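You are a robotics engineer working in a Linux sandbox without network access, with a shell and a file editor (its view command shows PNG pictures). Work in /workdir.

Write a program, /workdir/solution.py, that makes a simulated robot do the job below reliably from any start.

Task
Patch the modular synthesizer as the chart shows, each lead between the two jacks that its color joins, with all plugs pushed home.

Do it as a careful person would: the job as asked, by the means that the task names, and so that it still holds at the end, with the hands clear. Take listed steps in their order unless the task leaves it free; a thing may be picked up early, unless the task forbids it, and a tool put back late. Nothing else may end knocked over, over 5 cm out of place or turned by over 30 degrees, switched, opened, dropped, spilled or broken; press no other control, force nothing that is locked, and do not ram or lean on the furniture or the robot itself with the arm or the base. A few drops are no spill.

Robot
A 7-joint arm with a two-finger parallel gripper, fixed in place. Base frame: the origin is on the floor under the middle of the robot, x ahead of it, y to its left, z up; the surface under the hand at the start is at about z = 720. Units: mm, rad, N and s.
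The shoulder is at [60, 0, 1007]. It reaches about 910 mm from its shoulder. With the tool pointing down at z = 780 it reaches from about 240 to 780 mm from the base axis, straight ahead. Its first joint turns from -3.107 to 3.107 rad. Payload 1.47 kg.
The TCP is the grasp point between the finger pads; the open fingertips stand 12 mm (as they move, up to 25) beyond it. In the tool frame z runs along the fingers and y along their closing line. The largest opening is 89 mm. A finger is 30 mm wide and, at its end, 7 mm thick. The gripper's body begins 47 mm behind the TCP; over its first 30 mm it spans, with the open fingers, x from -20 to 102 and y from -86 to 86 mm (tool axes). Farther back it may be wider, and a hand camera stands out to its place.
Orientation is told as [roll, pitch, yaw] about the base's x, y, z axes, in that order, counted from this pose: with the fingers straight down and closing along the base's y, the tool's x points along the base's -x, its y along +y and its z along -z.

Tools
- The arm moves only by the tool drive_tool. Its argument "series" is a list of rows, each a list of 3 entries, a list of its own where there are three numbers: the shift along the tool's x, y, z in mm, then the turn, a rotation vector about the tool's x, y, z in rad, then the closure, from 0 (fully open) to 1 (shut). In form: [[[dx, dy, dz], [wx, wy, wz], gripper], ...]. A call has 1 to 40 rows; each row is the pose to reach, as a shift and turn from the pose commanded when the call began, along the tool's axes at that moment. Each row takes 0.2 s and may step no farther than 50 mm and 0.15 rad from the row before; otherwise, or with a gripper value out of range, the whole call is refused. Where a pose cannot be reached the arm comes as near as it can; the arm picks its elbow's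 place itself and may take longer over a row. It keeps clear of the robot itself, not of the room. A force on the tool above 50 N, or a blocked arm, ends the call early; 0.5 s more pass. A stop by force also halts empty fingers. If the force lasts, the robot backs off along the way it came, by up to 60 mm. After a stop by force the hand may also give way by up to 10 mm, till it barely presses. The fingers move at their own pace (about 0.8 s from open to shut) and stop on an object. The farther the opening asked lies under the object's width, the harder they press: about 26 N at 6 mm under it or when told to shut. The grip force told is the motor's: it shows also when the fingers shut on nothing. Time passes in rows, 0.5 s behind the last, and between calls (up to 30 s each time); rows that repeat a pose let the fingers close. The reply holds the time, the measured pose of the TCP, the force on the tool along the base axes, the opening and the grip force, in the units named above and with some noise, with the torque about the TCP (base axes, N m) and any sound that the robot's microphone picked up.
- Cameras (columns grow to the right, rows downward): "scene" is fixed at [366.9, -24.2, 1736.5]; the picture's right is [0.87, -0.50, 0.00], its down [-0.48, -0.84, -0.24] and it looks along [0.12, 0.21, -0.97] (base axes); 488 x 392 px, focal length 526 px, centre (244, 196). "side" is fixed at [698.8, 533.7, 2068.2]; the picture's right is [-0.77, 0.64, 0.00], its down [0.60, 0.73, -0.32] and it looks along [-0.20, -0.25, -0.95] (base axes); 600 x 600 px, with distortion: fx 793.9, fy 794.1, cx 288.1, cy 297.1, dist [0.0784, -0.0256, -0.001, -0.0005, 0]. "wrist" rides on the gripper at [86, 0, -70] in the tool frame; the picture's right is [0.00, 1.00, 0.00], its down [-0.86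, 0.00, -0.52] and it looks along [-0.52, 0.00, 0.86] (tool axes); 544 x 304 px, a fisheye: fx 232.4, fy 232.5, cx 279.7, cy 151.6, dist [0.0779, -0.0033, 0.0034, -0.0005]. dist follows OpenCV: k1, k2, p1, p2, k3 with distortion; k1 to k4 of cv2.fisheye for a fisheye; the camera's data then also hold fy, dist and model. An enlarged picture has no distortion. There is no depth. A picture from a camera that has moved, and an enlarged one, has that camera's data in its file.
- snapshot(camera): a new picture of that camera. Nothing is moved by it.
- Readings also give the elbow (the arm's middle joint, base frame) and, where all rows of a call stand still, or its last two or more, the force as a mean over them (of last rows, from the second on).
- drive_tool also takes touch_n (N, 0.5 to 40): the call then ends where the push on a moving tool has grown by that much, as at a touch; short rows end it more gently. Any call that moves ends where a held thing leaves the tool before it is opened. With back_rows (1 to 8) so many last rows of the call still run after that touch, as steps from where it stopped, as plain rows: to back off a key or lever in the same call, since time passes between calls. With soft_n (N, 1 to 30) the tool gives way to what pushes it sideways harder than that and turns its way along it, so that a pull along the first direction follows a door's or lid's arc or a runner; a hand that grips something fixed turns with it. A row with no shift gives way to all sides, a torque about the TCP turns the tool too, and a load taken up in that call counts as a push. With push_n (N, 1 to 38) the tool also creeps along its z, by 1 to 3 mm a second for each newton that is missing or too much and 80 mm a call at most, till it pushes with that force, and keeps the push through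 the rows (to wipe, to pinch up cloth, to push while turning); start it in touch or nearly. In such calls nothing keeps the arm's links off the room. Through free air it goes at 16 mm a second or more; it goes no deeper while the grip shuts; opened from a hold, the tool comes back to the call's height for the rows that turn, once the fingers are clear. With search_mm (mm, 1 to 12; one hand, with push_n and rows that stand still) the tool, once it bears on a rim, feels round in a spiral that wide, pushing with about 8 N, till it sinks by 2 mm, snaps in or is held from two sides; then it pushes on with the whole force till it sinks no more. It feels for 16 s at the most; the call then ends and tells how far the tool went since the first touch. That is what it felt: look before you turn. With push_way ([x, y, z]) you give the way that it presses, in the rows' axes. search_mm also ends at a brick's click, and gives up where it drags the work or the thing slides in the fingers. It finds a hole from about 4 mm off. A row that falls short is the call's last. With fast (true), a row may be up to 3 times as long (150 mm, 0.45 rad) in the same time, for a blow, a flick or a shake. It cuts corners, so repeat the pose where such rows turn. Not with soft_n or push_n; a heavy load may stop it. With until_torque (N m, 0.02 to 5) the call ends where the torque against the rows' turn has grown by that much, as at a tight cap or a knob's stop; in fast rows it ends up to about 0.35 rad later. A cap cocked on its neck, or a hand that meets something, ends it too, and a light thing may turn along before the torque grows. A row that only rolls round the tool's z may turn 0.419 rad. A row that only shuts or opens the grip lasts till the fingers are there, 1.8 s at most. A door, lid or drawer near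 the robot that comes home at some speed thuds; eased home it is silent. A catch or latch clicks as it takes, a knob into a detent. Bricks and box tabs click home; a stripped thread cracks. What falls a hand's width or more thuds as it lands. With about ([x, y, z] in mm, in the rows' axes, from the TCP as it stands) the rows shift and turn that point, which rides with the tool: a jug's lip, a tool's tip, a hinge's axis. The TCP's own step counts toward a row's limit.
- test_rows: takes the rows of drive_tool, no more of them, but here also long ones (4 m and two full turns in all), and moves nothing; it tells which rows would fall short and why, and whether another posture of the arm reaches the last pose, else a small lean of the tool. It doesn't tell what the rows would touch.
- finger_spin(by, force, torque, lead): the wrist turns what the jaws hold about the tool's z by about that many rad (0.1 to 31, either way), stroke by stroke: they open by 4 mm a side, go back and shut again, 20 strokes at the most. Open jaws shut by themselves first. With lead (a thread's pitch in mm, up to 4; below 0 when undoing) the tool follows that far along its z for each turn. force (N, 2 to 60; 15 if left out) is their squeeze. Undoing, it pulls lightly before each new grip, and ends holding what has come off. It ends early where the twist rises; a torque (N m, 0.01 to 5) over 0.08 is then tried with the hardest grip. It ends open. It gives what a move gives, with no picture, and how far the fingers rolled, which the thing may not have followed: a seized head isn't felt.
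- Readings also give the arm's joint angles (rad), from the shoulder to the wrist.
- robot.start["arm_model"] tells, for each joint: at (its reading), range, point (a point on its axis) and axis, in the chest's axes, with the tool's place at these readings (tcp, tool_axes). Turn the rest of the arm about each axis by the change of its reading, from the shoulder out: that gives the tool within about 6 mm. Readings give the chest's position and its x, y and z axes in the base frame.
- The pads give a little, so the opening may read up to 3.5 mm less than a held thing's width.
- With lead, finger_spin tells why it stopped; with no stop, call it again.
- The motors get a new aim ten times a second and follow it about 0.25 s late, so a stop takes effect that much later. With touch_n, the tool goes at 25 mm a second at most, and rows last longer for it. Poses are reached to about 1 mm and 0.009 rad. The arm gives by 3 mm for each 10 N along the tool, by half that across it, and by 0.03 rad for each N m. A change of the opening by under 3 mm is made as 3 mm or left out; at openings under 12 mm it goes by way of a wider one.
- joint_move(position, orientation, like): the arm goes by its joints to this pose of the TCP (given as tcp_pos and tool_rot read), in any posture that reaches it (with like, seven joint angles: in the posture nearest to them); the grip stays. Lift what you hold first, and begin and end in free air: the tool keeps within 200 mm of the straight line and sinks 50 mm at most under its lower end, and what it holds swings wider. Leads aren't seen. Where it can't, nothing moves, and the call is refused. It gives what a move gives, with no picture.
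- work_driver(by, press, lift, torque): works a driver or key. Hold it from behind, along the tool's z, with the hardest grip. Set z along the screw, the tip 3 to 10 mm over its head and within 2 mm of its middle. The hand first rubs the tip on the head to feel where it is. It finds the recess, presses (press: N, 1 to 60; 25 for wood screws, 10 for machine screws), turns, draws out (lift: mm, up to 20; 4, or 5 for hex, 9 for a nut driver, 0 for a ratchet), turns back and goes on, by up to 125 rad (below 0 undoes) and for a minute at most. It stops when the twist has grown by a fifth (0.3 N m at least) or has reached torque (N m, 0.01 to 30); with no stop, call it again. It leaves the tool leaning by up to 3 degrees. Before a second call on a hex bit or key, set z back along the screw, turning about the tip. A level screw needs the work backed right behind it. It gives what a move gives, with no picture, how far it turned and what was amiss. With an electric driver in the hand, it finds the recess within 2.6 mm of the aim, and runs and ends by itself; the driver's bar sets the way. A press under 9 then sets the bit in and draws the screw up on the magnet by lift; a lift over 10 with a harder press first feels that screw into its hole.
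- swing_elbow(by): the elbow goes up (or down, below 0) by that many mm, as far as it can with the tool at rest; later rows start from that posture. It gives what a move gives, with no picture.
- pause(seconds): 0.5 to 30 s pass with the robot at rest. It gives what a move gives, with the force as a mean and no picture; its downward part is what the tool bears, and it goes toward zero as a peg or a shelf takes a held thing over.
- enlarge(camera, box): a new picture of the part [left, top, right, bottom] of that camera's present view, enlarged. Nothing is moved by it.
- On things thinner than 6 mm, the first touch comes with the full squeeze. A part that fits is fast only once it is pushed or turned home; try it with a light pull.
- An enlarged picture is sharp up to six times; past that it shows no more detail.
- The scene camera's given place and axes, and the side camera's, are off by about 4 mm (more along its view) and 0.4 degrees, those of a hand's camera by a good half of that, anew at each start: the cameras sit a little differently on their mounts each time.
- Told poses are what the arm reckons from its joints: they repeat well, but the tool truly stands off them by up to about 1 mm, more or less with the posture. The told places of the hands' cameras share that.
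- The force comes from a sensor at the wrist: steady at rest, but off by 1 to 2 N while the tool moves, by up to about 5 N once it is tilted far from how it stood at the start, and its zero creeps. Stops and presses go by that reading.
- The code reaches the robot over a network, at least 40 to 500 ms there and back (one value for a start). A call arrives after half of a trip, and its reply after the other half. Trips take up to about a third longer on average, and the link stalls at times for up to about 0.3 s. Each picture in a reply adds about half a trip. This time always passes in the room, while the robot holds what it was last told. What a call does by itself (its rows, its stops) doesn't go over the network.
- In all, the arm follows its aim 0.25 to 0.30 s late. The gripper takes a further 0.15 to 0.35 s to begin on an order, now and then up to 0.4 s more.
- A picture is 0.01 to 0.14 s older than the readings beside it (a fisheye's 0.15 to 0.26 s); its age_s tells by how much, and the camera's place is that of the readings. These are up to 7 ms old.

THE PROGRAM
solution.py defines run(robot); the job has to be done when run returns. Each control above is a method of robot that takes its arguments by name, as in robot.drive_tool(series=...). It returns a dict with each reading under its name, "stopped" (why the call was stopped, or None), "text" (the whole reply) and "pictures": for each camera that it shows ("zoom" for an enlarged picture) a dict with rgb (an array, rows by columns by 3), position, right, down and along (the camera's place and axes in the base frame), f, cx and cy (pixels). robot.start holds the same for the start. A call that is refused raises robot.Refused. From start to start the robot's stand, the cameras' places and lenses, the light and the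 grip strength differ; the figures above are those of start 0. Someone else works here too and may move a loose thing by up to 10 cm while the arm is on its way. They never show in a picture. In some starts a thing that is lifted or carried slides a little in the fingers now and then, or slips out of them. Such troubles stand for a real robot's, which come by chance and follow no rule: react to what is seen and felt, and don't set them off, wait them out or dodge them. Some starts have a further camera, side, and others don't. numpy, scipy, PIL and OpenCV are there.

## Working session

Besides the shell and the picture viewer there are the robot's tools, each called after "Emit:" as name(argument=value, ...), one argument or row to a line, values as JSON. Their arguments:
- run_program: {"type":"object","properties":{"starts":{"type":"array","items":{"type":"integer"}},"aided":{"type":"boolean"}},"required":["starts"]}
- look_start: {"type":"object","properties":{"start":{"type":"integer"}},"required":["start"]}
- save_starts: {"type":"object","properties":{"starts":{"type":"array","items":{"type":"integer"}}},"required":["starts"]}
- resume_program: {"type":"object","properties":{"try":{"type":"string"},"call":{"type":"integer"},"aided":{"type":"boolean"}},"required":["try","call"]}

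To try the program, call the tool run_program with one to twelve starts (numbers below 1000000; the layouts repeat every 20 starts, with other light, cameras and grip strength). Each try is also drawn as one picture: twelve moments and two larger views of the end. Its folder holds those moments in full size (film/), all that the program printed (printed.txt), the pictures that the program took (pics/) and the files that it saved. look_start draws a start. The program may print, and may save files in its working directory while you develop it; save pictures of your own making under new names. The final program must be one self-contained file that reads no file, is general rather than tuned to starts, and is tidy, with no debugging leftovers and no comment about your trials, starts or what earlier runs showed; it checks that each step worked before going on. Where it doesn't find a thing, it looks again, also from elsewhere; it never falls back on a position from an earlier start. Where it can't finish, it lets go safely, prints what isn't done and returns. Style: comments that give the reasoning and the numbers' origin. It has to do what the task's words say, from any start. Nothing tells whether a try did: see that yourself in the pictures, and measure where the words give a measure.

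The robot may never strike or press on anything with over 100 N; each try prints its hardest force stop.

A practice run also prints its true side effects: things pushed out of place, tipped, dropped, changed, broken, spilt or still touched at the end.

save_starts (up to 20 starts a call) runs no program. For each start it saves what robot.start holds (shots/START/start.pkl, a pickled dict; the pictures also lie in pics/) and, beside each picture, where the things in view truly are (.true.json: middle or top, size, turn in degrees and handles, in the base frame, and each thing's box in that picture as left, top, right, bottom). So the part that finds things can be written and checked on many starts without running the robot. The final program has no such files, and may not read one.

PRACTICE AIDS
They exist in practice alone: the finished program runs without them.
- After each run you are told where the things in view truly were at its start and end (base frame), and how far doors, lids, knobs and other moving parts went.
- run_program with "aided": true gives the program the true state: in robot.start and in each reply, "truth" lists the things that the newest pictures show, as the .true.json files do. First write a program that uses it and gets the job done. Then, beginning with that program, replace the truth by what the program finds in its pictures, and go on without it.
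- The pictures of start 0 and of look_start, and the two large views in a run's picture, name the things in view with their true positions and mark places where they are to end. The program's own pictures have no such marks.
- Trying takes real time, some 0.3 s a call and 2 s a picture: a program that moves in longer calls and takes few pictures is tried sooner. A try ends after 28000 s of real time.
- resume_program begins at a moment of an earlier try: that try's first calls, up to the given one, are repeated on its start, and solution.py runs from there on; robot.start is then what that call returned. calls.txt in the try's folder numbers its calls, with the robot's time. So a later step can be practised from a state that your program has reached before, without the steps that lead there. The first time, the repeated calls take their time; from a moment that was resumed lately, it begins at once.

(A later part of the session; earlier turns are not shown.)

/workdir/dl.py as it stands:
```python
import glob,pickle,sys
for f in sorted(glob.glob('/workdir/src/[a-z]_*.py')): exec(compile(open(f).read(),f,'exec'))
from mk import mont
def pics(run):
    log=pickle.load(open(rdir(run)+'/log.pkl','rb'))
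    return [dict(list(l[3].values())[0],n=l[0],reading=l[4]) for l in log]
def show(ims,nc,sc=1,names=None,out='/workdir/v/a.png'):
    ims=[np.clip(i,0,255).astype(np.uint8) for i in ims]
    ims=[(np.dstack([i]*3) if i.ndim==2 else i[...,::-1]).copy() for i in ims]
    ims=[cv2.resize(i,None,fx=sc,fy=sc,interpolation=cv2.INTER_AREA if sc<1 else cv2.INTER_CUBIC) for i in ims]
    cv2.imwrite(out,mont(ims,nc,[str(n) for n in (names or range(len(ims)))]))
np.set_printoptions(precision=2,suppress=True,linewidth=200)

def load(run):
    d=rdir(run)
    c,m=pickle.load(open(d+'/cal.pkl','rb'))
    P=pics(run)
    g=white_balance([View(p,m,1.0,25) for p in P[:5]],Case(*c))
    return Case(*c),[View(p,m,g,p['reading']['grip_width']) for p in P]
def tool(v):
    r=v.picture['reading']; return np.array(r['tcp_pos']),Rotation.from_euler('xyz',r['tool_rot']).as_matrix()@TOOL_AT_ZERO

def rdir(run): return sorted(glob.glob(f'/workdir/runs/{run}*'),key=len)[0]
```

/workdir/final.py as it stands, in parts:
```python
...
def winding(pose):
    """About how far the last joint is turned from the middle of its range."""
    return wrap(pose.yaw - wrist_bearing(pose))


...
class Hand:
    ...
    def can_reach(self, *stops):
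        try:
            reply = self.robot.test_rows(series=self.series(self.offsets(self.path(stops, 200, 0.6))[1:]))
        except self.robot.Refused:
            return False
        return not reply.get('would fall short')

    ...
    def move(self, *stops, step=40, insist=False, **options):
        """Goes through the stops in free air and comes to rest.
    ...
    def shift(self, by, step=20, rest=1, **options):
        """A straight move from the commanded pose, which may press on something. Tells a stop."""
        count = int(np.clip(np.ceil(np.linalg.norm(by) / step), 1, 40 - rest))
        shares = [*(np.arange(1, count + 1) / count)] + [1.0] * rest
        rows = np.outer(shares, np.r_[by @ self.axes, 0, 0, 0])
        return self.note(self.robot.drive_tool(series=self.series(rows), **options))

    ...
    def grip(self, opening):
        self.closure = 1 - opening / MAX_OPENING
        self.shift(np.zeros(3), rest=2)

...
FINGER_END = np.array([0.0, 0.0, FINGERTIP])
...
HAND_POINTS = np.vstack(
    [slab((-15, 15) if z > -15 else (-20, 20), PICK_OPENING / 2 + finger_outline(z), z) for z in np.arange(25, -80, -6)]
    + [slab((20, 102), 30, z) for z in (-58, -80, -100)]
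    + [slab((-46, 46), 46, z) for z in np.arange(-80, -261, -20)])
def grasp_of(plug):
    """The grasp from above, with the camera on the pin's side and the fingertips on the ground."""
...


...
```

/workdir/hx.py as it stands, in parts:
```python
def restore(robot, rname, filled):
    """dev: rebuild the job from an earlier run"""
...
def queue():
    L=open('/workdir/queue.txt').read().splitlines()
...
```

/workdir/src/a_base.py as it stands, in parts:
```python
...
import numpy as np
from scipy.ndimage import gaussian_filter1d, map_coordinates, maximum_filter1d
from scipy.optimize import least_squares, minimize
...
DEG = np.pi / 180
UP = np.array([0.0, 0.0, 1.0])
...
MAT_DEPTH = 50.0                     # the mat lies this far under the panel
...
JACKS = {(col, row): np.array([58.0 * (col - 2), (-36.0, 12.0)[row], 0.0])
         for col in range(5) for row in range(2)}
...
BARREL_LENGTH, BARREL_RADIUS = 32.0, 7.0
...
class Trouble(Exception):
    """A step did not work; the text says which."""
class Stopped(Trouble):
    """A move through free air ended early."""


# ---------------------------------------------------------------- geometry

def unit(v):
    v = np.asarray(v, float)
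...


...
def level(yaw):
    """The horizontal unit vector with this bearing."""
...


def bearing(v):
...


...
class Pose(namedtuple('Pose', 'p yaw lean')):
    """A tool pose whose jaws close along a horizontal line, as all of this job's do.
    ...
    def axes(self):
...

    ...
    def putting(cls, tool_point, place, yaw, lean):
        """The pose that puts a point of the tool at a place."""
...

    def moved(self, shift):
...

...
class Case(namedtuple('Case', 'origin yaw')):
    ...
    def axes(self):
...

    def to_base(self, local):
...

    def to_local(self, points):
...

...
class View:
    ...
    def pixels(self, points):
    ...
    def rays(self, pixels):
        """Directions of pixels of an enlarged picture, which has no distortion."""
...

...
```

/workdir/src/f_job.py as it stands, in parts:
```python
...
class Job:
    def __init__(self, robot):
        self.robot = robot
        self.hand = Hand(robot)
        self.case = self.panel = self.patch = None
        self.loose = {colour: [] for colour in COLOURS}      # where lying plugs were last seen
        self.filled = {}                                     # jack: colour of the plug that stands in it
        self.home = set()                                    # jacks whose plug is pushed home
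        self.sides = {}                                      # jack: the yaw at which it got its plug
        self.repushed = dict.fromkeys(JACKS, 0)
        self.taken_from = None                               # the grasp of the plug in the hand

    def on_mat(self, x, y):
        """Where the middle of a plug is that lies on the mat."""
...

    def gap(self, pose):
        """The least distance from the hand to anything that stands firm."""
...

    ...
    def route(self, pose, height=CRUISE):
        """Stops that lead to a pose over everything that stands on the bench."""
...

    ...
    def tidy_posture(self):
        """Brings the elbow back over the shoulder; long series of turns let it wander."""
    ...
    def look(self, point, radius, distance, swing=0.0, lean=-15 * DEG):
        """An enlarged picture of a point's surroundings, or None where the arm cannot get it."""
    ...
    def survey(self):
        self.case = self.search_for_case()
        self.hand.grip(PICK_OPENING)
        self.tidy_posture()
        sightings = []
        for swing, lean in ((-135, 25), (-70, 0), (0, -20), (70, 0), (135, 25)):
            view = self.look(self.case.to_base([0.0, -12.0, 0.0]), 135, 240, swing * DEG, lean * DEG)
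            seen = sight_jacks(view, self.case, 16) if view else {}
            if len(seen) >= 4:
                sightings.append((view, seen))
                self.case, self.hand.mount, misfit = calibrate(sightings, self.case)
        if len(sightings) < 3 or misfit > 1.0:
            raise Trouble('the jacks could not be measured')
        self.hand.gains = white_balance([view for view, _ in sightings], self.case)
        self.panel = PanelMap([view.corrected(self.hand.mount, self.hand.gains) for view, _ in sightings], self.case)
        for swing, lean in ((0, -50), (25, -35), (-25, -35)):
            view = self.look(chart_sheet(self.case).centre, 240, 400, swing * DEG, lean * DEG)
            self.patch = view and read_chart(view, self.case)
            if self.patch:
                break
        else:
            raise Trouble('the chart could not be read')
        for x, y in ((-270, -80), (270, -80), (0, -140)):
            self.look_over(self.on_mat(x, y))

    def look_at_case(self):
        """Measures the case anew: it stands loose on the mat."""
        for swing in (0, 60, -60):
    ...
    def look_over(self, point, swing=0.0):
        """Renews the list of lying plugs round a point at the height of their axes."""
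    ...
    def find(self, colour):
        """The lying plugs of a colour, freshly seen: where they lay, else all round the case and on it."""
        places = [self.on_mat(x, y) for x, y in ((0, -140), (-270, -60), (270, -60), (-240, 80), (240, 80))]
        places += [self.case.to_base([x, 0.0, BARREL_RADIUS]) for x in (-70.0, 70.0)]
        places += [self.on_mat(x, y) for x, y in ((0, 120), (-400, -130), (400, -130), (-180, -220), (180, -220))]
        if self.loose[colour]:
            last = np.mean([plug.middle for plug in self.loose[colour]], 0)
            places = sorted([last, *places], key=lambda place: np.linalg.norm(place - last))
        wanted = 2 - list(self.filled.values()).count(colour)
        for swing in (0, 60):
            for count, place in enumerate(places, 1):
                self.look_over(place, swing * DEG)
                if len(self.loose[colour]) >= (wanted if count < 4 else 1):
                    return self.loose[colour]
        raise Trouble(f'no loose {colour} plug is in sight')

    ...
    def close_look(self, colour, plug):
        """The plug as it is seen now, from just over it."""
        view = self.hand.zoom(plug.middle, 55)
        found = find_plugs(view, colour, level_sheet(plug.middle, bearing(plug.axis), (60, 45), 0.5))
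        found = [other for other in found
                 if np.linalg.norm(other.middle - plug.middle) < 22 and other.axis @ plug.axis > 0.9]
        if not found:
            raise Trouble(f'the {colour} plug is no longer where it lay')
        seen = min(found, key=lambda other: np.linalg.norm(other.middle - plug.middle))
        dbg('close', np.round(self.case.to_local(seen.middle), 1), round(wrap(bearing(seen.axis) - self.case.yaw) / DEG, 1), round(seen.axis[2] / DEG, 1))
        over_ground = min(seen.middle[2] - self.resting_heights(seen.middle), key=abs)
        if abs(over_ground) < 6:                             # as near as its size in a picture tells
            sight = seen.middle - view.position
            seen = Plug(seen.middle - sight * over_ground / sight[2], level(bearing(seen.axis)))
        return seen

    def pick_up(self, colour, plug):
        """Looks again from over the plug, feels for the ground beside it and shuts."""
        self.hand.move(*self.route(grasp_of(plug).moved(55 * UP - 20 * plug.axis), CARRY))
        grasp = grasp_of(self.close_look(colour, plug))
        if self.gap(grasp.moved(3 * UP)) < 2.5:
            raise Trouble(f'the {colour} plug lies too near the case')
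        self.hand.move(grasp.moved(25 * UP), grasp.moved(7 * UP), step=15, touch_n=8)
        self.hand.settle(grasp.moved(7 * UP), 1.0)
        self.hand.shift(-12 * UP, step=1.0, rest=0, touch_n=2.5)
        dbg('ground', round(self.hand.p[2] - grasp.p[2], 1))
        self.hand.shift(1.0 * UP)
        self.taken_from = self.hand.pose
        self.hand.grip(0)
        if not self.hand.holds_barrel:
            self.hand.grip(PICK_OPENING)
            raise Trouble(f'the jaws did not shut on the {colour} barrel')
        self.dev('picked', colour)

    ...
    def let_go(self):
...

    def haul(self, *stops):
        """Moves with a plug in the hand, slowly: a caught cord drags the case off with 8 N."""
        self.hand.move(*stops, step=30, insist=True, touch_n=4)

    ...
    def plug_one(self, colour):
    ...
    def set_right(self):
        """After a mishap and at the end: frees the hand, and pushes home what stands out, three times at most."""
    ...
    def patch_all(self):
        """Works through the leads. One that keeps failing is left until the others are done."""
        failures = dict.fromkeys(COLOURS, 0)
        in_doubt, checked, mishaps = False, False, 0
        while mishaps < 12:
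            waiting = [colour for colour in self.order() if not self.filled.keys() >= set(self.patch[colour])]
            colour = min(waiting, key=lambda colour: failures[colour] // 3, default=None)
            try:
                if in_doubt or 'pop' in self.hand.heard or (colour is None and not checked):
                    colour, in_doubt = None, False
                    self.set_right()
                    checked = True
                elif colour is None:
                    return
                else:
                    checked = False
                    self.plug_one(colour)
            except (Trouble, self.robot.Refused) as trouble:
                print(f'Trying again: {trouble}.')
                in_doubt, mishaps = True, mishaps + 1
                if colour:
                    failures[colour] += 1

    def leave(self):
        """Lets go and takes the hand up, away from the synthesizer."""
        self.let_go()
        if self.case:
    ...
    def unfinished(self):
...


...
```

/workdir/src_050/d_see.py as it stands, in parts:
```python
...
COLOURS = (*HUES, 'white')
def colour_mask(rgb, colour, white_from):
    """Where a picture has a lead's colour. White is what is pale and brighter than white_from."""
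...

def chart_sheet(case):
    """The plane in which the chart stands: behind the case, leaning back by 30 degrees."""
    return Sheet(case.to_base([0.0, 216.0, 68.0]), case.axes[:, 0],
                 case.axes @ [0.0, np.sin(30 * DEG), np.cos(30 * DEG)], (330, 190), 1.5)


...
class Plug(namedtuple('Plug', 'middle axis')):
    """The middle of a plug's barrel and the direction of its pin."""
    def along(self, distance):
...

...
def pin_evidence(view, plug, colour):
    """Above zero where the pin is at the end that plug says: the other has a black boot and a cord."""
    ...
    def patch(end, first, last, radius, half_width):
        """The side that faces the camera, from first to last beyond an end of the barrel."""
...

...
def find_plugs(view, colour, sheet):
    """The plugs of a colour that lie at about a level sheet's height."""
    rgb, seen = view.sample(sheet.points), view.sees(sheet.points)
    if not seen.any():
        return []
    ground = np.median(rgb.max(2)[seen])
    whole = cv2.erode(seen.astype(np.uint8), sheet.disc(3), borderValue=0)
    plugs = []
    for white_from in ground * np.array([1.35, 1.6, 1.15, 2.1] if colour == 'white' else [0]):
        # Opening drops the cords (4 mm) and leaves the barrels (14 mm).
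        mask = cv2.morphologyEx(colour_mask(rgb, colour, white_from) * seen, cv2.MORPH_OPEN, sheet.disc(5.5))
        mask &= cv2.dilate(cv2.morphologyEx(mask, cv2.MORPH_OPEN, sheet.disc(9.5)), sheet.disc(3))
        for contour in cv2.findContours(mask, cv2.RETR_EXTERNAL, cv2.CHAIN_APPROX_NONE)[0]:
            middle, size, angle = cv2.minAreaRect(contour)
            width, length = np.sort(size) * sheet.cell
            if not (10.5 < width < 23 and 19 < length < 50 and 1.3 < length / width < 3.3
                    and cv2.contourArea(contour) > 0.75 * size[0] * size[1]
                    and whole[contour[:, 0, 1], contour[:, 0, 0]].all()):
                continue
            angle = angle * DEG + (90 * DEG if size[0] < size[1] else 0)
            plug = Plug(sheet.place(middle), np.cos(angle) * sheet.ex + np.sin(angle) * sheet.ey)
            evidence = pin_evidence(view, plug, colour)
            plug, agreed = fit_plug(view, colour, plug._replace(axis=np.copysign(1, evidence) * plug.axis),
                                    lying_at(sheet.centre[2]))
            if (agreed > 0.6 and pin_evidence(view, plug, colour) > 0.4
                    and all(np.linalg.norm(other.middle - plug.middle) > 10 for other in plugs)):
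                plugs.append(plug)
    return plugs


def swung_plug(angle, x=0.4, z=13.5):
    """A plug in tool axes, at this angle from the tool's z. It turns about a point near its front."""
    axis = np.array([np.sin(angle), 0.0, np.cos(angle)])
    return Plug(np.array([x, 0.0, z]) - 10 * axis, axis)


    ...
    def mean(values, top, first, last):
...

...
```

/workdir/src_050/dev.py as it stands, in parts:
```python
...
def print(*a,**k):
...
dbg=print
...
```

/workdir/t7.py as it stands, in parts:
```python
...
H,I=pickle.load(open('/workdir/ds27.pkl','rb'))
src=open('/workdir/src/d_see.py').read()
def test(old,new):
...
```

View /workdir/v/a.png

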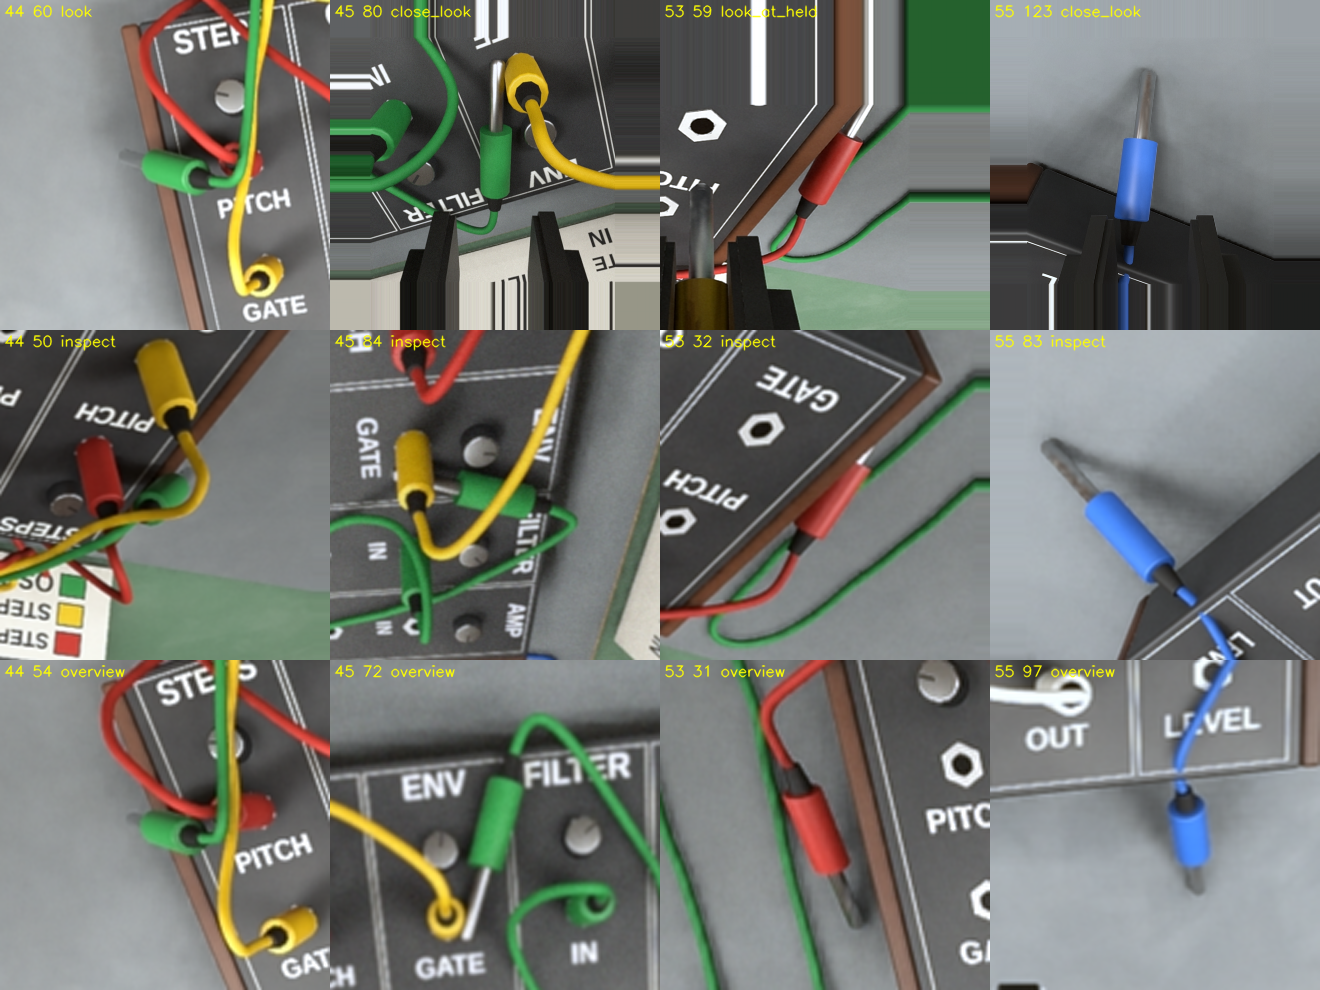

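```bash
cd /workdir; python3 - <<'EOF'
def sub(f,a,b):
    s=open(f).read(); assert s.count(a)==1,(a,s.count(a)); open(f,'w').write(s.replace(a,b))
f='src/a_base.py'
sub(f,'from scipy.ndimage import gaussian_filter1d, map_coordinates, maximum_filter1d','from scipy.ndimage import gaussian_filter1d, map_coordinates, maximum_filter1d, uniform_filter')
sub(f,'''    """A move through free air ended early."""
''','''    """A move through free air ended early."""


class Astray(Trouble):
    """A loose plug is not found, or cannot be taken as it lies."""
''')
f='src/d_see.py'
sub(f,'''def chart_sheet(case):''','''def white_levels(colour):
    """The values of white_from to try, over the ground's brightness: the mat is pale grey, the panel dark."""
    return np.array([1.35, 1.6, 1.15, 2.1] if colour == 'white' else [0])


def chart_sheet(case):''')
sub(f,'''ground * np.array([1.35, 1.6, 1.15, 2.1] if colour == 'white' else [0]):''','''ground * white_levels(colour):''')
sub(f,'''def swung_plug(angle''','''def find_in_space(views, colour, centre, standing):
    """The loose plug near a point, in any attitude, or None: it fills what all views show in its colour."""
    cell = 2.5
    points = centre + np.moveaxis(np.mgrid[-90:90:cell, -90:90:cell, -65:65:cell], 0, -1)
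    free = np.all([np.linalg.norm((points - jack)[..., :2], axis=-1) > BARREL_RADIUS + 3 for jack in standing], 0)
    for white_from in white_levels(colour):
        votes = np.zeros(points.shape[:3])
        for view in views:
            size = 2 * int(4 * view.focal[0] / np.linalg.norm(centre - view.position)) + 1     # 8 mm: no cords
            mask = cv2.morphologyEx(colour_mask(view.rgb, colour, white_from * np.median(view.rgb.max(2))),
                                    cv2.MORPH_OPEN, cv2.getStructuringElement(cv2.MORPH_ELLIPSE, (size, size)))
            votes += map_coordinates(mask, np.moveaxis(view.pixels(points), -1, 0)[::-1], order=0) * free
        # A barrel stands out of the space round it; a pale stretch of the mat does not.
        contrast = uniform_filter(votes, 5) - 2 * uniform_filter(votes, 21, mode='nearest')
        peak = points[np.unravel_index(contrast.argmax(), contrast.shape)]
        near = np.linalg.norm(points - peak, axis=-1) < BARREL_LENGTH
        for needed in range(len(views), 2, -1):          # the case or a cord may hide it in some views
            body = points[near & (votes >= needed)]
            if 2500 < len(body) * cell ** 3 < 15000:     # a barrel has 4900 cubic mm
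                plug = Plug(body.mean(0), np.linalg.eigh(np.cov(body.T))[1][:, -1])
                evidence = sum(pin_evidence(view, plug, colour) for view in views)
                return plug._replace(axis=np.copysign(1, evidence) * plug.axis)
    return None


def swung_plug(angle''')
f='src/f_job.py'
sub(f,'''        self.filled = {}                                     # jack''','''        self.laid_out = {}                                   # where they lay at first
        self.filled = {}                                     # jack''')
sub(f,'''            self.look_over(self.on_mat(x, y))

''','''            self.look_over(self.on_mat(x, y))
        self.laid_out = dict(self.loose)

''')
sub(f,"raise Trouble(f'no loose {colour} plug is in sight')","raise Astray(f'no loose {colour} plug is in sight')")
sub(f,"raise Trouble(f'the {colour} plug is no longer where it lay')","raise Astray(f'the {colour} plug does not lie where it seemed to')")
sub(f,"raise Trouble(f'the {colour} plug lies too near the case')","raise Astray(f'the {colour} plug lies too near the case')")
sub(f,"raise Trouble(f'the jaws did not shut on the {colour} barrel')","raise Astray(f'the jaws did not shut on the {colour} barrel')")
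sub(f,'''    def haul(self, *stops):''','''    def search_in_space(self, colour, near):
        """A loose plug that leans on the case, hangs by its cord or lies among the knobs."""
        places = [self.case.to_base([x, y, 0.0]) for x in (-160, 0, 160) for y in (-70, 60)]
        for place in sorted(places, key=lambda place: np.linalg.norm(place - near)):
            for _ in range(2):                           # the second time with the plug in the middle of the views
                views = [self.look(place, 110, 280, swing * DEG, lean * DEG)
                         for swing, lean in ((-140, 20), (-60, 15), (0, -15), (60, 15), (140, 20))]
                plug = find_in_space([view for view in views if view], colour, place, map(self.case.jack, self.filled))
                dbg('SPACE', self.case.to_local(place), plug and (self.case.to_local(plug.middle), plug.axis @ self.case.axes))
                self.dev('space', colour)
                if plug is None:
                    break
                if np.linalg.norm(plug.middle - place) < 60:
                    return plug
                place = plug.middle
        raise Astray(f'no loose {colour} plug is near the case')

    def retrieve(self, colour, near):
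        """Takes such a plug wherever the fingers have room, and lays it where its lead lay at first."""
        plug = self.search_in_space(colour, near)
        mat_z = self.case.origin[2] - MAT_DEPTH

        def merit(option):
            station, aside, lean, _ = option
            pose = grasp(*option)
            room = min(self.gap(pose), self.gap(pose.moved(-25 * pose.axes[:, 2])), 6)
            sunk = max(mat_z - (pose.p + HAND_POINTS @ pose.axes.T)[:, 2].min(), 0)
            return room - sunk - abs(station) / 10 - abs(aside) / 4 - abs(lean) / 30 - abs(winding(pose)) / 3

        def grasp(station, aside, lean, about):
            return Pose.putting(FINGER_END + [0.0, aside, -5.0], plug.along(station),
                                bearing(plug.axis) + about * DEG, lean * DEG)

        # From the barrel's front to the cord just behind the boot, which is stiff enough to be in line.
        options = itertools.product(range(10, -41, -5), (-4, 0, 4), (-30, -15, 0, 15, 30), (0, 180))
        for option in sorted(options, key=merit, reverse=True)[:40]:
            pose = grasp(*option)
            clear = pose.moved(-50 * pose.axes[:, 2])
            if abs(winding(pose)) < 166 * DEG and self.hand.can_reach(*self.route(clear), pose):
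                break
        else:
            raise Astray(f'the {colour} plug is out of reach')
        dbg('GRASP', option, round(self.gap(pose), 1))
        self.hand.move(*self.route(clear.moved(40 * UP)))
        self.hand.move(clear, touch_n=4)
        self.hand.shift(pose.p - self.hand.p, step=2.0, touch_n=3)
        dbg('short', np.round((pose.p - self.hand.p) @ pose.axes, 1))
        self.hand.grip(0)
        dbg('WIDTH', self.hand.width)
        if self.hand.width < 2:
            raise Astray(f'the jaws missed the {colour} plug')
        lying = [other.middle for others in self.loose.values() for other in others]
        spot = min(self.laid_out[colour] or [Plug(self.on_mat(0, -170), self.case.axes[:, 0])],
                   key=lambda spot: (any(np.linalg.norm(spot.middle - other) < 35 for other in lying),
                                     np.linalg.norm(spot.middle - self.case.origin)))
        self.taken_from = grasp_of(spot)._replace(yaw=bearing(spot.axis) + option[3] * DEG)
        self.let_go()
        self.loose[colour] = [spot]

    def haul(self, *stops):''')
sub(f,'''        failures = dict.fromkeys(COLOURS, 0)
''','''        failures, astray = dict.fromkeys(COLOURS, 0), {}
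''')
sub(f,'''                    return
                else:
                    checked = False
''','''                    return
                elif colour in astray:
                    self.retrieve(colour, astray.pop(colour))
                else:
                    checked = False
''')
sub(f,'''                if colour:
                    failures[colour] += 1
''','''                if colour:
                    failures[colour] += 1
                    # The first time, the plug may just have been moved while the hand was on its way.
                    if isinstance(trouble, Astray) and failures[colour] > 1:
                        astray[colour] = self.hand.p
''')
EOF
cat > e1.py <<'EOF'

def _dev2(job,label,colour):
    if label!='space': return
    for t in job.robot.last.get('truth',[]):
        if colour in t['name'] and 'plug' in t['name']: print('T',np.round(job.case.to_local(np.array(t['centre'])),1),t.get('tilt'))
Job.dev=_dev2
def body(robot):
    rname,filled,colour,near,go_on=queue()
    job=restore(robot,rname,filled)
    L={'red':[(-308,-109,-90),(-353,-109,-90)],'green':[(-212,-109,-90),(-257,-109,-90)],'yellow':[(308,-109,-90),(353,-109,-90)],'blue':[(212,-109,-90),(257,-109,-90)],'white':[(-94,-114,180),(-94,-159,180)]}
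    job.laid_out={c:[Plug(job.on_mat(x,y),level(job.case.yaw+a*DEG)) for x,y,a in l] for c,l in L.items()}
    job.loose={c:[] if c==colour or c in filled else list(l) for c,l in job.laid_out.items()}
    job.let_go(); job.tidy_posture()
    job.retrieve(colour,job.case.to_base(near))
    while not job.filled.keys()>=set(job.patch[colour]): job.plug_one(colour)
    job.set_right(); print('LEFT',job.unfinished())
EOF
cat > queue.txt <<'EOF'
('051_start53',[(1,1)],'red',(-185,0,0),0)
('051_start45',['red','yellow',(3,1)],'green',(23,46,0),0)
('051_start44',['red','yellow',(3,1)],'green',(-130,-13,0),0)
('051_start55',['red','yellow','green','white'],'blue',(105,-100,0),0)
EOF
./b.sh; for s in 53 45 44 55; do echo "== $s"; grep -n -m2 -B2 '^Trying' runs/051_start$s/out.txt | grep -o '#[0-9]* [a-z_]* .* t=[0-9.]*' | sed 's/ n=.* t=/ t=/'; done; grep -c . runs/051_start53/calls.txt; sed -n 85,88p runs/051_start53/calls.txt
```

```text
== 53
#109 shift t=221.0
== 45
#251 shift t=566.3
== 44
#291 shift t=658.2
== 55
#433 shift t=992.4
#466 drive t=1042.2
1112
85 163.9 s test_rows
86 167.0 s drive_tool
87 167.2 s enlarge
88 167.8 s test_rows
```

```bash
cd /workdir; for p in 53:221.0 45:566.3 44:658.2 55:992.4; do s=${p%:*}; t=${p#*:}; echo -n "$s: "; awk -v t=$t '$2>t-0.35 && $2<t+0.35' runs/051_start$s/calls.txt | tr '\n' ';'; echo; done; grep -A330 '^DROPPED' runs/051_start45/out.txt | grep -E '^(=====|push|Trying)|tidy' | cut -c1-90 | head -12
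```

```text
53: 109 221.0 s drive_tool;
45: 251 566.3 s drive_tool;
44: 291 658.2 s drive_tool;
55: 433 992.4 s drive_tool;
Trying again: a move was stopped: the held thing left the tool.
   #255 tidy_posture n=0  t=577.0 p=[   0.5 -120.4  220.3] F=[-0.6 -0.2  0.2] w=24.7 q=[ 0
   #274 tidy_posture n=0  t=605.5 p=[  -0.3 -120.   220.1] F=[-0.9 -0.1  0.3] w=24.7 q=[ 0
===== green (3, 1)
push 8 12.9 
push 22 0.5 snap
   #333 tidy_posture n=0  t=725.0 p=[  -0.2 -119.9  219.6] F=[-0.7  0.2  0.3] w=24.7 q=[0.
===== green (1, 0)
Trying again: the green plug lies too near the case.
   #364 tidy_posture n=0  t=769.7 p=[   0.1 -120.1  219.8] F=[-0.7  0.2  0.4] w=24.7 q=[0.
   #383 tidy_posture n=0  t=798.1 p=[   0.2 -119.8  220.6] F=[-0.9  0.3  0.4] w=24.7 q=[ 0
===== green (1, 0)
```

Emit:
resume_program(
  try="051_start53",
  call=109,
  aided=true,
)

```text
start 53: the program ran to its end; ended at 478 s after 117 calls; force stops 0; side effects: none; picture: runs/052_start53/film.png
truly, at the start (base frame, mm): red patch lead middle [232.0, 557.0, 732.0]; red patch plug middle [119.0, 476.0, 737.0], turned -45.0 degrees; red patch plug middle [151.0, 444.0, 737.0], turned -45.0 degrees; yellow patch lead middle [699.0, 91.0, 732.0]; yellow patch plug middle [586.0, 9.0, 737.0], turned -45.0 degrees; yellow patch plug middle [618.0, -22.0, 737.0], turned -45.0 degrees; green patch lead middle [300.0, 490.0, 732.0]; green patch plug middle [186.0, 409.0, 737.0], turned -45.0 degrees; green patch plug middle [218.0, 377.0, 737.0], turned -45.0 degrees; blue patch lead middle [631.0, 158.0, 732.0]; blue patch plug middle [519.0, 77.0, 737.0], turned -45.0 degrees; blue patch plug middle [550.0, 45.0, 737.0], turned -45.0 degrees; white patch lead middle [380.0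, 191.0, 732.0]; white patch plug middle [267.0, 273.0, 737.0], turned -145.0 degrees; white patch plug middle [299.0, 304.0, 737.0], turned 62.0 degrees
truly, at the end (base frame, mm): red patch lead middle [413.0, 432.0, 813.0]; red patch plug middle [379.0, 401.0, 786.0], turned 80.0 degrees; red patch plug middle [420.0, 361.0, 786.0], turned -74.0 degrees; yellow patch lead middle [699.0, 91.0, 732.0]; yellow patch plug middle [586.0, 9.0, 737.0], turned -45.0 degrees; yellow patch plug middle [618.0, -22.0, 737.0], turned -45.0 degrees; green patch lead middle [300.0, 490.0, 732.0]; green patch plug middle [186.0, 409.0, 737.0], turned -45.0 degrees; green patch plug middle [218.0, 377.0, 737.0], turned -45.0 degrees; blue patch lead middle [631.0, 158.0, 732.0]; blue patch plug middle [519.0, 77.0, 737.0], turned -45.0 degrees; blue patch plug middle [550.0, 45.0, 737.0], turned -45.0 degrees; white patch lead middle [380.0, 191.0, 732.0]; white patch plug middle [267.0, 273.0, 737.0], turned -166.0 degrees; white patch plug middle [299.0, 304.0, 737.0], turned 60.0 degrees; modular synthesizer case middle [453.0, 311.0, 759.0], turned -45.0 degrees
```

Emit:
resume_program(
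  try="051_start45",
  call=333,
  aided=true,
)

```text
start 45: the program ran to its end; ended at 769 s after 27 calls; force stops 0; side effects: ps green lead b is still touched; picture: runs/053_start45/film.png
truly, at the start (base frame, mm): red patch lead middle [303.0, 628.0, 732.0]; red patch plug middle [190.0, 547.0, 737.0], turned -45.0 degrees; red patch plug middle [222.0, 515.0, 737.0], turned -45.0 degrees; yellow patch lead middle [770.0, 161.0, 732.0]; yellow patch plug middle [657.0, 80.0, 737.0], turned -45.0 degrees; yellow patch plug middle [688.0, 48.0, 737.0], turned -45.0 degrees; green patch lead middle [370.0, 561.0, 732.0]; green patch plug middle [257.0, 480.0, 737.0], turned -45.0 degrees; green patch plug middle [289.0, 448.0, 737.0], turned -45.0 degrees; blue patch lead middle [702.0, 228.0, 732.0]; blue patch plug middle [589.0, 147.0, 737.0], turned -45.0 degrees; blue patch plug middle [621.0, 116.0, 737.0], turned -45.0 degrees; white patch lead middle [451.0, 262.0, 732.0]; white patch plug middle [338.0, 343.0, 737.0], turned -145.0 degrees; white patch plug middle [370.0, 375.0, 737.0], turned 62.0 degrees; modular synthesizer case middle [523.0, 382.0, 759.0], turned -45.0 degrees
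truly, at the end (base frame, mm): red patch lead middle [471.0, 519.0, 798.0]; red patch plug middle [450.0, 472.0, 786.0], turned -120.0 degrees; red patch plug middle [491.0, 432.0, 786.0], turned -69.0 degrees; yellow patch lead middle [500.0, 478.0, 821.0]; yellow patch plug middle [532.0, 391.0, 786.0], turned -39.0 degrees; yellow patch plug middle [416.0, 439.0, 786.0], turned 20.0 degrees; green patch lead middle [571.0, 321.0, 794.0]; green patch plug middle [573.0, 349.0, 786.0], turned -26.0 degrees; green patch plug middle [566.0, 391.0, 787.0], turned 108.0 degrees; blue patch lead middle [702.0, 228.0, 732.0]; blue patch plug middle [589.0, 147.0, 737.0], turned -45.0 degrees; blue patch plug middle [621.0, 115.0, 737.0], turned -45.0 degrees; white patch lead middle [451.0, 262.0, 732.0]; white patch plug middle [338.0, 343.0, 737.0], turned -147.0 degrees; white patch plug middle [370.0, 375.0, 737.0], turned 51.0 degrees; modular synthesizer case middle [524.0, 382.0, 759.0], turned -45.0 degrees
   ~~~~^^^^^
  File "solution.py", line 1669, in body
    job.retrieve(colour,job.case.to_base(near))
    ~~~~~~~~~~~~^^^^^^^^^^^^^^^^^^^^^^^^^^^^^^^
  File "solution.py", line 1194, in retrieve
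    raise Astray(f'the jaws missed the {colour} plug')
<run_path>.Astray: the jaws missed the green plug
```

Emit:
resume_program(
  try="051_start44",
  call=291,
  aided=true,
)

```text
start 44: the program ran to its end; ended at 900 s after 119 calls; force stops 0; side effects: none; picture: runs/054_start44/film.png
truly, at the start (base frame, mm): red patch lead middle [338.0, 522.0, 732.0]; red patch plug middle [225.0, 441.0, 737.0], turned -45.0 degrees; red patch plug middle [257.0, 409.0, 737.0], turned -45.0 degrees; yellow patch lead middle [805.0, 55.0, 732.0]; yellow patch plug middle [692.0, -26.0, 737.0], turned -45.0 degrees; yellow patch plug middle [724.0, -58.0, 737.0], turned -45.0 degrees; green patch lead middle [406.0, 455.0, 732.0]; green patch plug middle [292.0, 374.0, 737.0], turned -45.0 degrees; green patch plug middle [324.0, 342.0, 737.0], turned -45.0 degrees; blue patch lead middle [737.0, 122.0, 732.0]; blue patch plug middle [625.0, 41.0, 737.0], turned -45.0 degrees; blue patch plug middle [656.0, 10.0, 737.0], turned -45.0 degrees; white patch lead middle [486.0, 156.0, 732.0]; white patch plug middle [373.0, 237.0, 737.0], turned -145.0 degrees; white patch plug middle [405.0, 269.0, 737.0], turned 62.0 degrees; modular synthesizer case middle [559.0, 276.0, 759.0], turned -45.0 degrees
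truly, at the end (base frame, mm): red patch lead middle [527.0, 403.0, 794.0]; red patch plug middle [485.0, 366.0, 786.0], turned -116.0 degrees; red patch plug middle [527.0, 325.0, 786.0], turned -80.0 degrees; yellow patch lead middle [540.0, 370.0, 821.0]; yellow patch plug middle [568.0, 284.0, 786.0], turned -50.0 degrees; yellow patch plug middle [452.0, 333.0, 786.0], turned 21.0 degrees; green patch lead middle [559.0, 351.0, 828.0]; green patch plug middle [492.0, 291.0, 787.0], turned -31.0 degrees; green patch plug middle [609.0, 243.0, 786.0], turned -85.0 degrees; blue patch lead middle [738.0, 122.0, 732.0]; blue patch plug middle [625.0, 41.0, 737.0], turned -45.0 degrees; blue patch plug middle [657.0, 10.0, 737.0], turned -45.0 degrees; white patch lead middle [486.0, 156.0, 732.0]; white patch plug middle [373.0, 237.0, 737.0], turned 73.0 degrees; white patch plug middle [405.0, 269.0, 737.0], turned 50.0 degrees; modular synthesizer case middle [559.0, 276.0, 759.0], turned -45.0 degrees
```

Emit:
resume_program(
  try="051_start55",
  call=433,
  aided=true,
)

```text
start 55: the program ran to its end; ended at 1326 s after 163 calls; force stops 0; side effects: none; picture: runs/055_start55/film.png
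truly, at the start (base frame, mm): red patch lead middle [303.0, 628.0, 732.0]; red patch plug middle [190.0, 547.0, 737.0], turned -45.0 degrees; red patch plug middle [222.0, 515.0, 737.0], turned -45.0 degrees; yellow patch lead middle [770.0, 161.0, 732.0]; yellow patch plug middle [657.0, 80.0, 737.0], turned -45.0 degrees; yellow patch plug middle [688.0, 48.0, 737.0], turned -45.0 degrees; green patch lead middle [370.0, 561.0, 732.0]; green patch plug middle [257.0, 480.0, 737.0], turned -45.0 degrees; green patch plug middle [289.0, 448.0, 737.0], turned -45.0 degrees; blue patch lead middle [702.0, 228.0, 732.0]; blue patch plug middle [589.0, 147.0, 737.0], turned -45.0 degrees; blue patch plug middle [621.0, 116.0, 737.0], turned -45.0 degrees; white patch lead middle [451.0, 262.0, 732.0]; white patch plug middle [338.0, 343.0, 737.0], turned -145.0 degrees; white patch plug middle [370.0, 375.0, 737.0], turned 62.0 degrees; modular synthesizer case middle [523.0, 382.0, 759.0], turned -45.0 degrees
truly, at the end (base frame, mm): red patch lead middle [474.0, 520.0, 797.0]; red patch plug middle [450.0, 473.0, 786.0], turned -121.0 degrees; red patch plug middle [491.0, 432.0, 786.0], turned -74.0 degrees; yellow patch lead middle [503.0, 475.0, 816.0]; yellow patch plug middle [532.0, 391.0, 786.0], turned -38.0 degrees; yellow patch plug middle [416.0, 439.0, 786.0], turned 18.0 degrees; green patch lead middle [518.0, 455.0, 820.0]; green patch plug middle [457.0, 398.0, 786.0], turned -40.0 degrees; green patch plug middle [573.0, 350.0, 786.0], turned -67.0 degrees; blue patch lead middle [589.0, 306.0, 834.0]; blue patch plug middle [498.0, 357.0, 786.0], turned -43.0 degrees; blue patch plug middle [580.0, 275.0, 786.0], turned 1.0 degrees; white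 patch lead middle [555.0, 391.0, 830.0]; white patch plug middle [614.0, 309.0, 786.0], turned 164.0 degrees; white patch plug middle [539.0, 316.0, 786.0], turned 94.0 degrees; modular synthesizer case middle [524.0, 382.0, 759.0], turned -45.0 degrees
```

```bash
cd /workdir; cp final_050.py solution.py; for d in $(ls -d runs/05[2-9]_*); do echo "== $d"; grep -E '^(VARIANT|SPACE|T |GRASP|short|WIDTH|LEFT|HOOKED|=====|close|Trying|The |\S*(Error|Trouble|Astray|Stopped))' $d/out.txt | cut -c1-170; done
```

```text
== runs/052_start53
VARIANT ('051_start53',[(1,1)],'red',(-185,0,0),0)
SPACE [-160.   60.    0.] (array([-186.43,   -6.89,  -28.78]), array([-0.1 , -0.68, -0.73]))
T [-186.2  -10.5  -33.1] 63
T [-56.8  12.9   4.9] 0
SPACE [-186.43   -6.89  -28.78] (array([-186.18,   -5.28,  -28.34]), array([-0.08, -0.72, -0.69]))
T [-186.2  -10.5  -33.1] 63
T [-56.8  12.9   4.9] 0
GRASP (0, 4, -30, 180) 5.1
short [ 0.9 -0.   0.5]
WIDTH 13.7
===== red (0, 1)
close [-305.1 -117.1  -41. ] -97.4 -8.2
LEFT ['the yellow plug for jack (0, 0)', 'the yellow plug for jack (2, 1)', 'the green plug for jack (1, 0)', 'the green plug for jack (3, 1)', 'the blue plug for jack (2
== runs/053_start45
VARIANT ('051_start45',['red','yellow',(3,1)],'green',(23,46,0),0)
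SPACE [-0. 60.  0.] (array([22.33, 43.22,  2.04]), array([-0.28, -0.45,  0.85]))
T [58.3 11.9  5.6] 1
T [19.3 36.5  6.6] 90
GRASP (0, 0, 0, 180) 0.0
short [-0.2 -0.1 11.1]
WIDTH 0.0
<run_path>.Astray: the jaws missed the green plug
== runs/054_start44
VARIANT ('051_start44',['red','yellow',(3,1)],'green',(-130,-13,0),0)
SPACE [-160.  -70.    0.] (array([-146.4 ,   13.27,   18.45]), array([-0.46,  0.28, -0.84]))
T [-147.7   15.6   14.9] 44
T [59.5 11.9  5.9] 0
SPACE [-146.4    13.27   18.45] (array([-145.55,   12.57,   19.82]), array([ 0.36, -0.32,  0.88]))
T [-147.7   15.6   14.9] 44
T [59.5 11.9  5.9] 0
GRASP (-10, 0, 0, 180) 3.5
short [-0.2 -0.5  0.1]
WIDTH 13.6
===== green (1, 0)
close [-210.5 -138.2  -43.9] 119.0 -2.0
LEFT ['the blue plug for jack (2, 0)', 'the blue plug for jack (4, 0)', 'the white plug for jack (3, 0)', 'the white plug for jack (4, 1)']
== runs/055_start55
VARIANT ('051_start55',['red','yellow','green','white'],'blue',(105,-100,0),0)
SPACE [160. -70.   0.] (array([ 115.16, -103.72,  -23.27]), array([ 0.15, -0.59, -0.79]))
T [ 116.7 -108.4  -27.7] 55
T [ 261.6 -119.2  -42.7] 90
SPACE [ 115.16 -103.72  -23.27] (array([ 114.48, -103.36,  -23.28]), array([ 0.22, -0.58, -0.79]))
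T [ 116.7 -108.4  -27.7] 55
T [ 261.6 -119.2  -42.7] 90
GRASP (5, 0, 0, 180) 7.3
short [ 0.2  0.3 -0.1]
WIDTH 14.0
===== blue (2, 0)
close [192.  -95.7 -44.5] -45.8 -2.4
===== blue (4, 0)
close [ 250.2 -115.9  -44.5] -40.4 -2.7
LEFT []
```

```bash
cd /workdir; python3 - <<'EOF'
f='src/d_see.py'
s=open(f).read()
a=s.index('def find_in_space'); b=s.index('def swung_plug')
s=s[:a]+'''def barrel_axis(views, masks, middle):
    """The direction in which a barrel is longest. Each view shows its spread across the line of sight."""
    projections, spreads = [], []
    for view, mask in zip(views, masks):
        sight = middle - view.position
        offsets = view.rays(np.argwhere(mask)[:, ::-1]) * np.linalg.norm(sight) - sight
        offsets = offsets[np.linalg.norm(offsets, axis=1) < 0.65 * BARREL_LENGTH]
        if len(offsets) > 50:
            across = np.eye(3) - np.outer(unit(sight), unit(sight))
            projections.append(np.kron(across, across))
            spreads.append((offsets.T @ offsets).ravel() / len(offsets))
    spread = np.linalg.lstsq(np.vstack(projections), np.hstack(spreads), rcond=None)[0]
    return np.linalg.eigh(spread.reshape(3, 3))[1][:, -1]


def find_in_space(views, colour, centre, standing):
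    """The loose plug near a point, in any attitude, or None: it fills what all views show in its colour."""
    cell = 2.5
    points = centre + np.moveaxis(np.mgrid[-90:90:cell, -90:90:cell, -65:65:cell], 0, -1)
    free = np.all([np.linalg.norm((points - jack)[..., :2], axis=-1) > BARREL_RADIUS + 3 for jack in standing], 0)
    for white_from in white_levels(colour):
        votes, masks = np.zeros(points.shape[:3]), []
        for view in views:
            size = 2 * int(4 * view.focal[0] / np.linalg.norm(centre - view.position)) + 1     # 8 mm: no cords
            masks.append(cv2.morphologyEx(colour_mask(view.rgb, colour, white_from * np.median(view.rgb.max(2))),
                                          cv2.MORPH_OPEN, cv2.getStructuringElement(cv2.MORPH_ELLIPSE, (size, size))))
            votes += map_coordinates(masks[-1], np.moveaxis(view.pixels(points), -1, 0)[::-1], order=0) * free
        # A barrel stands out of the space round it; a pale stretch of the mat does not.
        contrast = uniform_filter(votes, 5) - 2 * uniform_filter(votes, 21, mode='nearest')
        peak = points[np.unravel_index(contrast.argmax(), contrast.shape)]
        near = np.linalg.norm(points - peak, axis=-1) < BARREL_LENGTH
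        for needed in range(len(views), 2, -1):          # the case or a cord may hide it in some views
            body = points[near & (votes >= needed)]
            if 2500 < len(body) * cell ** 3 < 15000:     # a barrel has 4900 cubic mm
                plug = Plug(body.mean(0), barrel_axis(views, masks, body.mean(0)))
                evidence = sum(pin_evidence(view, plug, colour) for view in views)
                return plug._replace(axis=np.copysign(1, evidence) * plug.axis)
    return None


'''+s[b:]
open(f,'w').write(s)
EOF
cat > t14.py <<'EOF'
exec(open('/workdir/dl.py').read())
ims=[];nm=[]
for run,colour,st,places,T in (('052','red',[(1,1)],[(-160,60,0),(-186,-7,-29)],(-186.2,-10.5,-33.1)),('053','green',[(0,1),(1,1),(0,0),(2,1),(3,1)],[(0,60,0)],(19.3,36.5,6.6)),
   ('054','green',[(0,1),(1,1),(0,0),(2,1),(3,1)],[(-160,-70,0),(-146,13,18)],(-147.7,15.6,14.9)),('055','blue',[k for k in JACKS if k not in((2,0),(4,0))],[(160,-70,0),(115,-104,-23)],(116.7,-108.4,-27.7))):
    case,V=load(run); V=[v for v in V[5:] if v.picture['reading']['label']=='look']
    for i,pl in enumerate(places):
        vs=V[5*i:5*i+5]
        p=find_in_space(vs,colour,case.to_base(pl),map(case.jack,st))
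        if p is None: print(run,None); continue
        print(run,case.to_local(p.middle),p.axis@case.axes,'tilt',round(np.arccos(abs(p.axis[2]))/DEG),'plug middle',case.to_local(p.along(10.)),T)
        if i==len(places)-1:
            for v in vs:
                im=v.rgb.copy(); a,b=v.pixels(p.along(np.array([-16.,16]))); t=v.pixels(p.tip)
                cv2.line(im,tuple(a.astype(int)),tuple(b.astype(int)),(255,0,255),2); cv2.circle(im,tuple(t.astype(int)),4,(0,255,255),-1)
                h=int(v.focal[0]*70/np.linalg.norm(v.position-p.middle))
                ims.append(cv2.resize(cv2.getRectSubPix(im,(2*h,2*h),tuple(map(float,(a+b)/2))),(230,230))); nm.append(run)
    # white, which lies in front of the case in most of them
show(ims,5,names=nm)
EOF
python3 t14.py
```

```text
052 [-186.19   -7.2   -28.84] [-0.07  0.64  0.76] tilt 40 plug middle [-186.94   -0.78  -21.21] (-186.2, -10.5, -33.1)
052 [-185.92   -5.51  -28.43] [-0.03 -0.4  -0.92] tilt 24 plug middle [-186.27   -9.51  -37.58] (-186.2, -10.5, -33.1)
053 [22.33 43.22  2.04] [-0.4  -0.79  0.47] tilt 62 plug middle [18.33 35.33  6.71] (19.3, 36.5, 6.6)
054 [-146.21   12.61   18.3 ] [-0.64  0.28 -0.71] tilt 44 plug middle [-152.61   15.45   11.16] (-147.7, 15.6, 14.9)
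054 [-145.36   11.76   19.83] [-0.68  0.25 -0.69] tilt 46 plug middle [-152.14   14.29   12.93] (-147.7, 15.6, 14.9)
055 [ 114.49 -104.78  -23.5 ] [ 0.27 -0.78 -0.56] tilt 56 plug middle [ 117.17 -112.6   -29.13] (116.7, -108.4, -27.7)
055 [ 113.87 -104.32  -23.3 ] [ 0.26 -0.78 -0.57] tilt 55 plug middle [ 116.5  -112.12  -28.99] (116.7, -108.4, -27.7)
```

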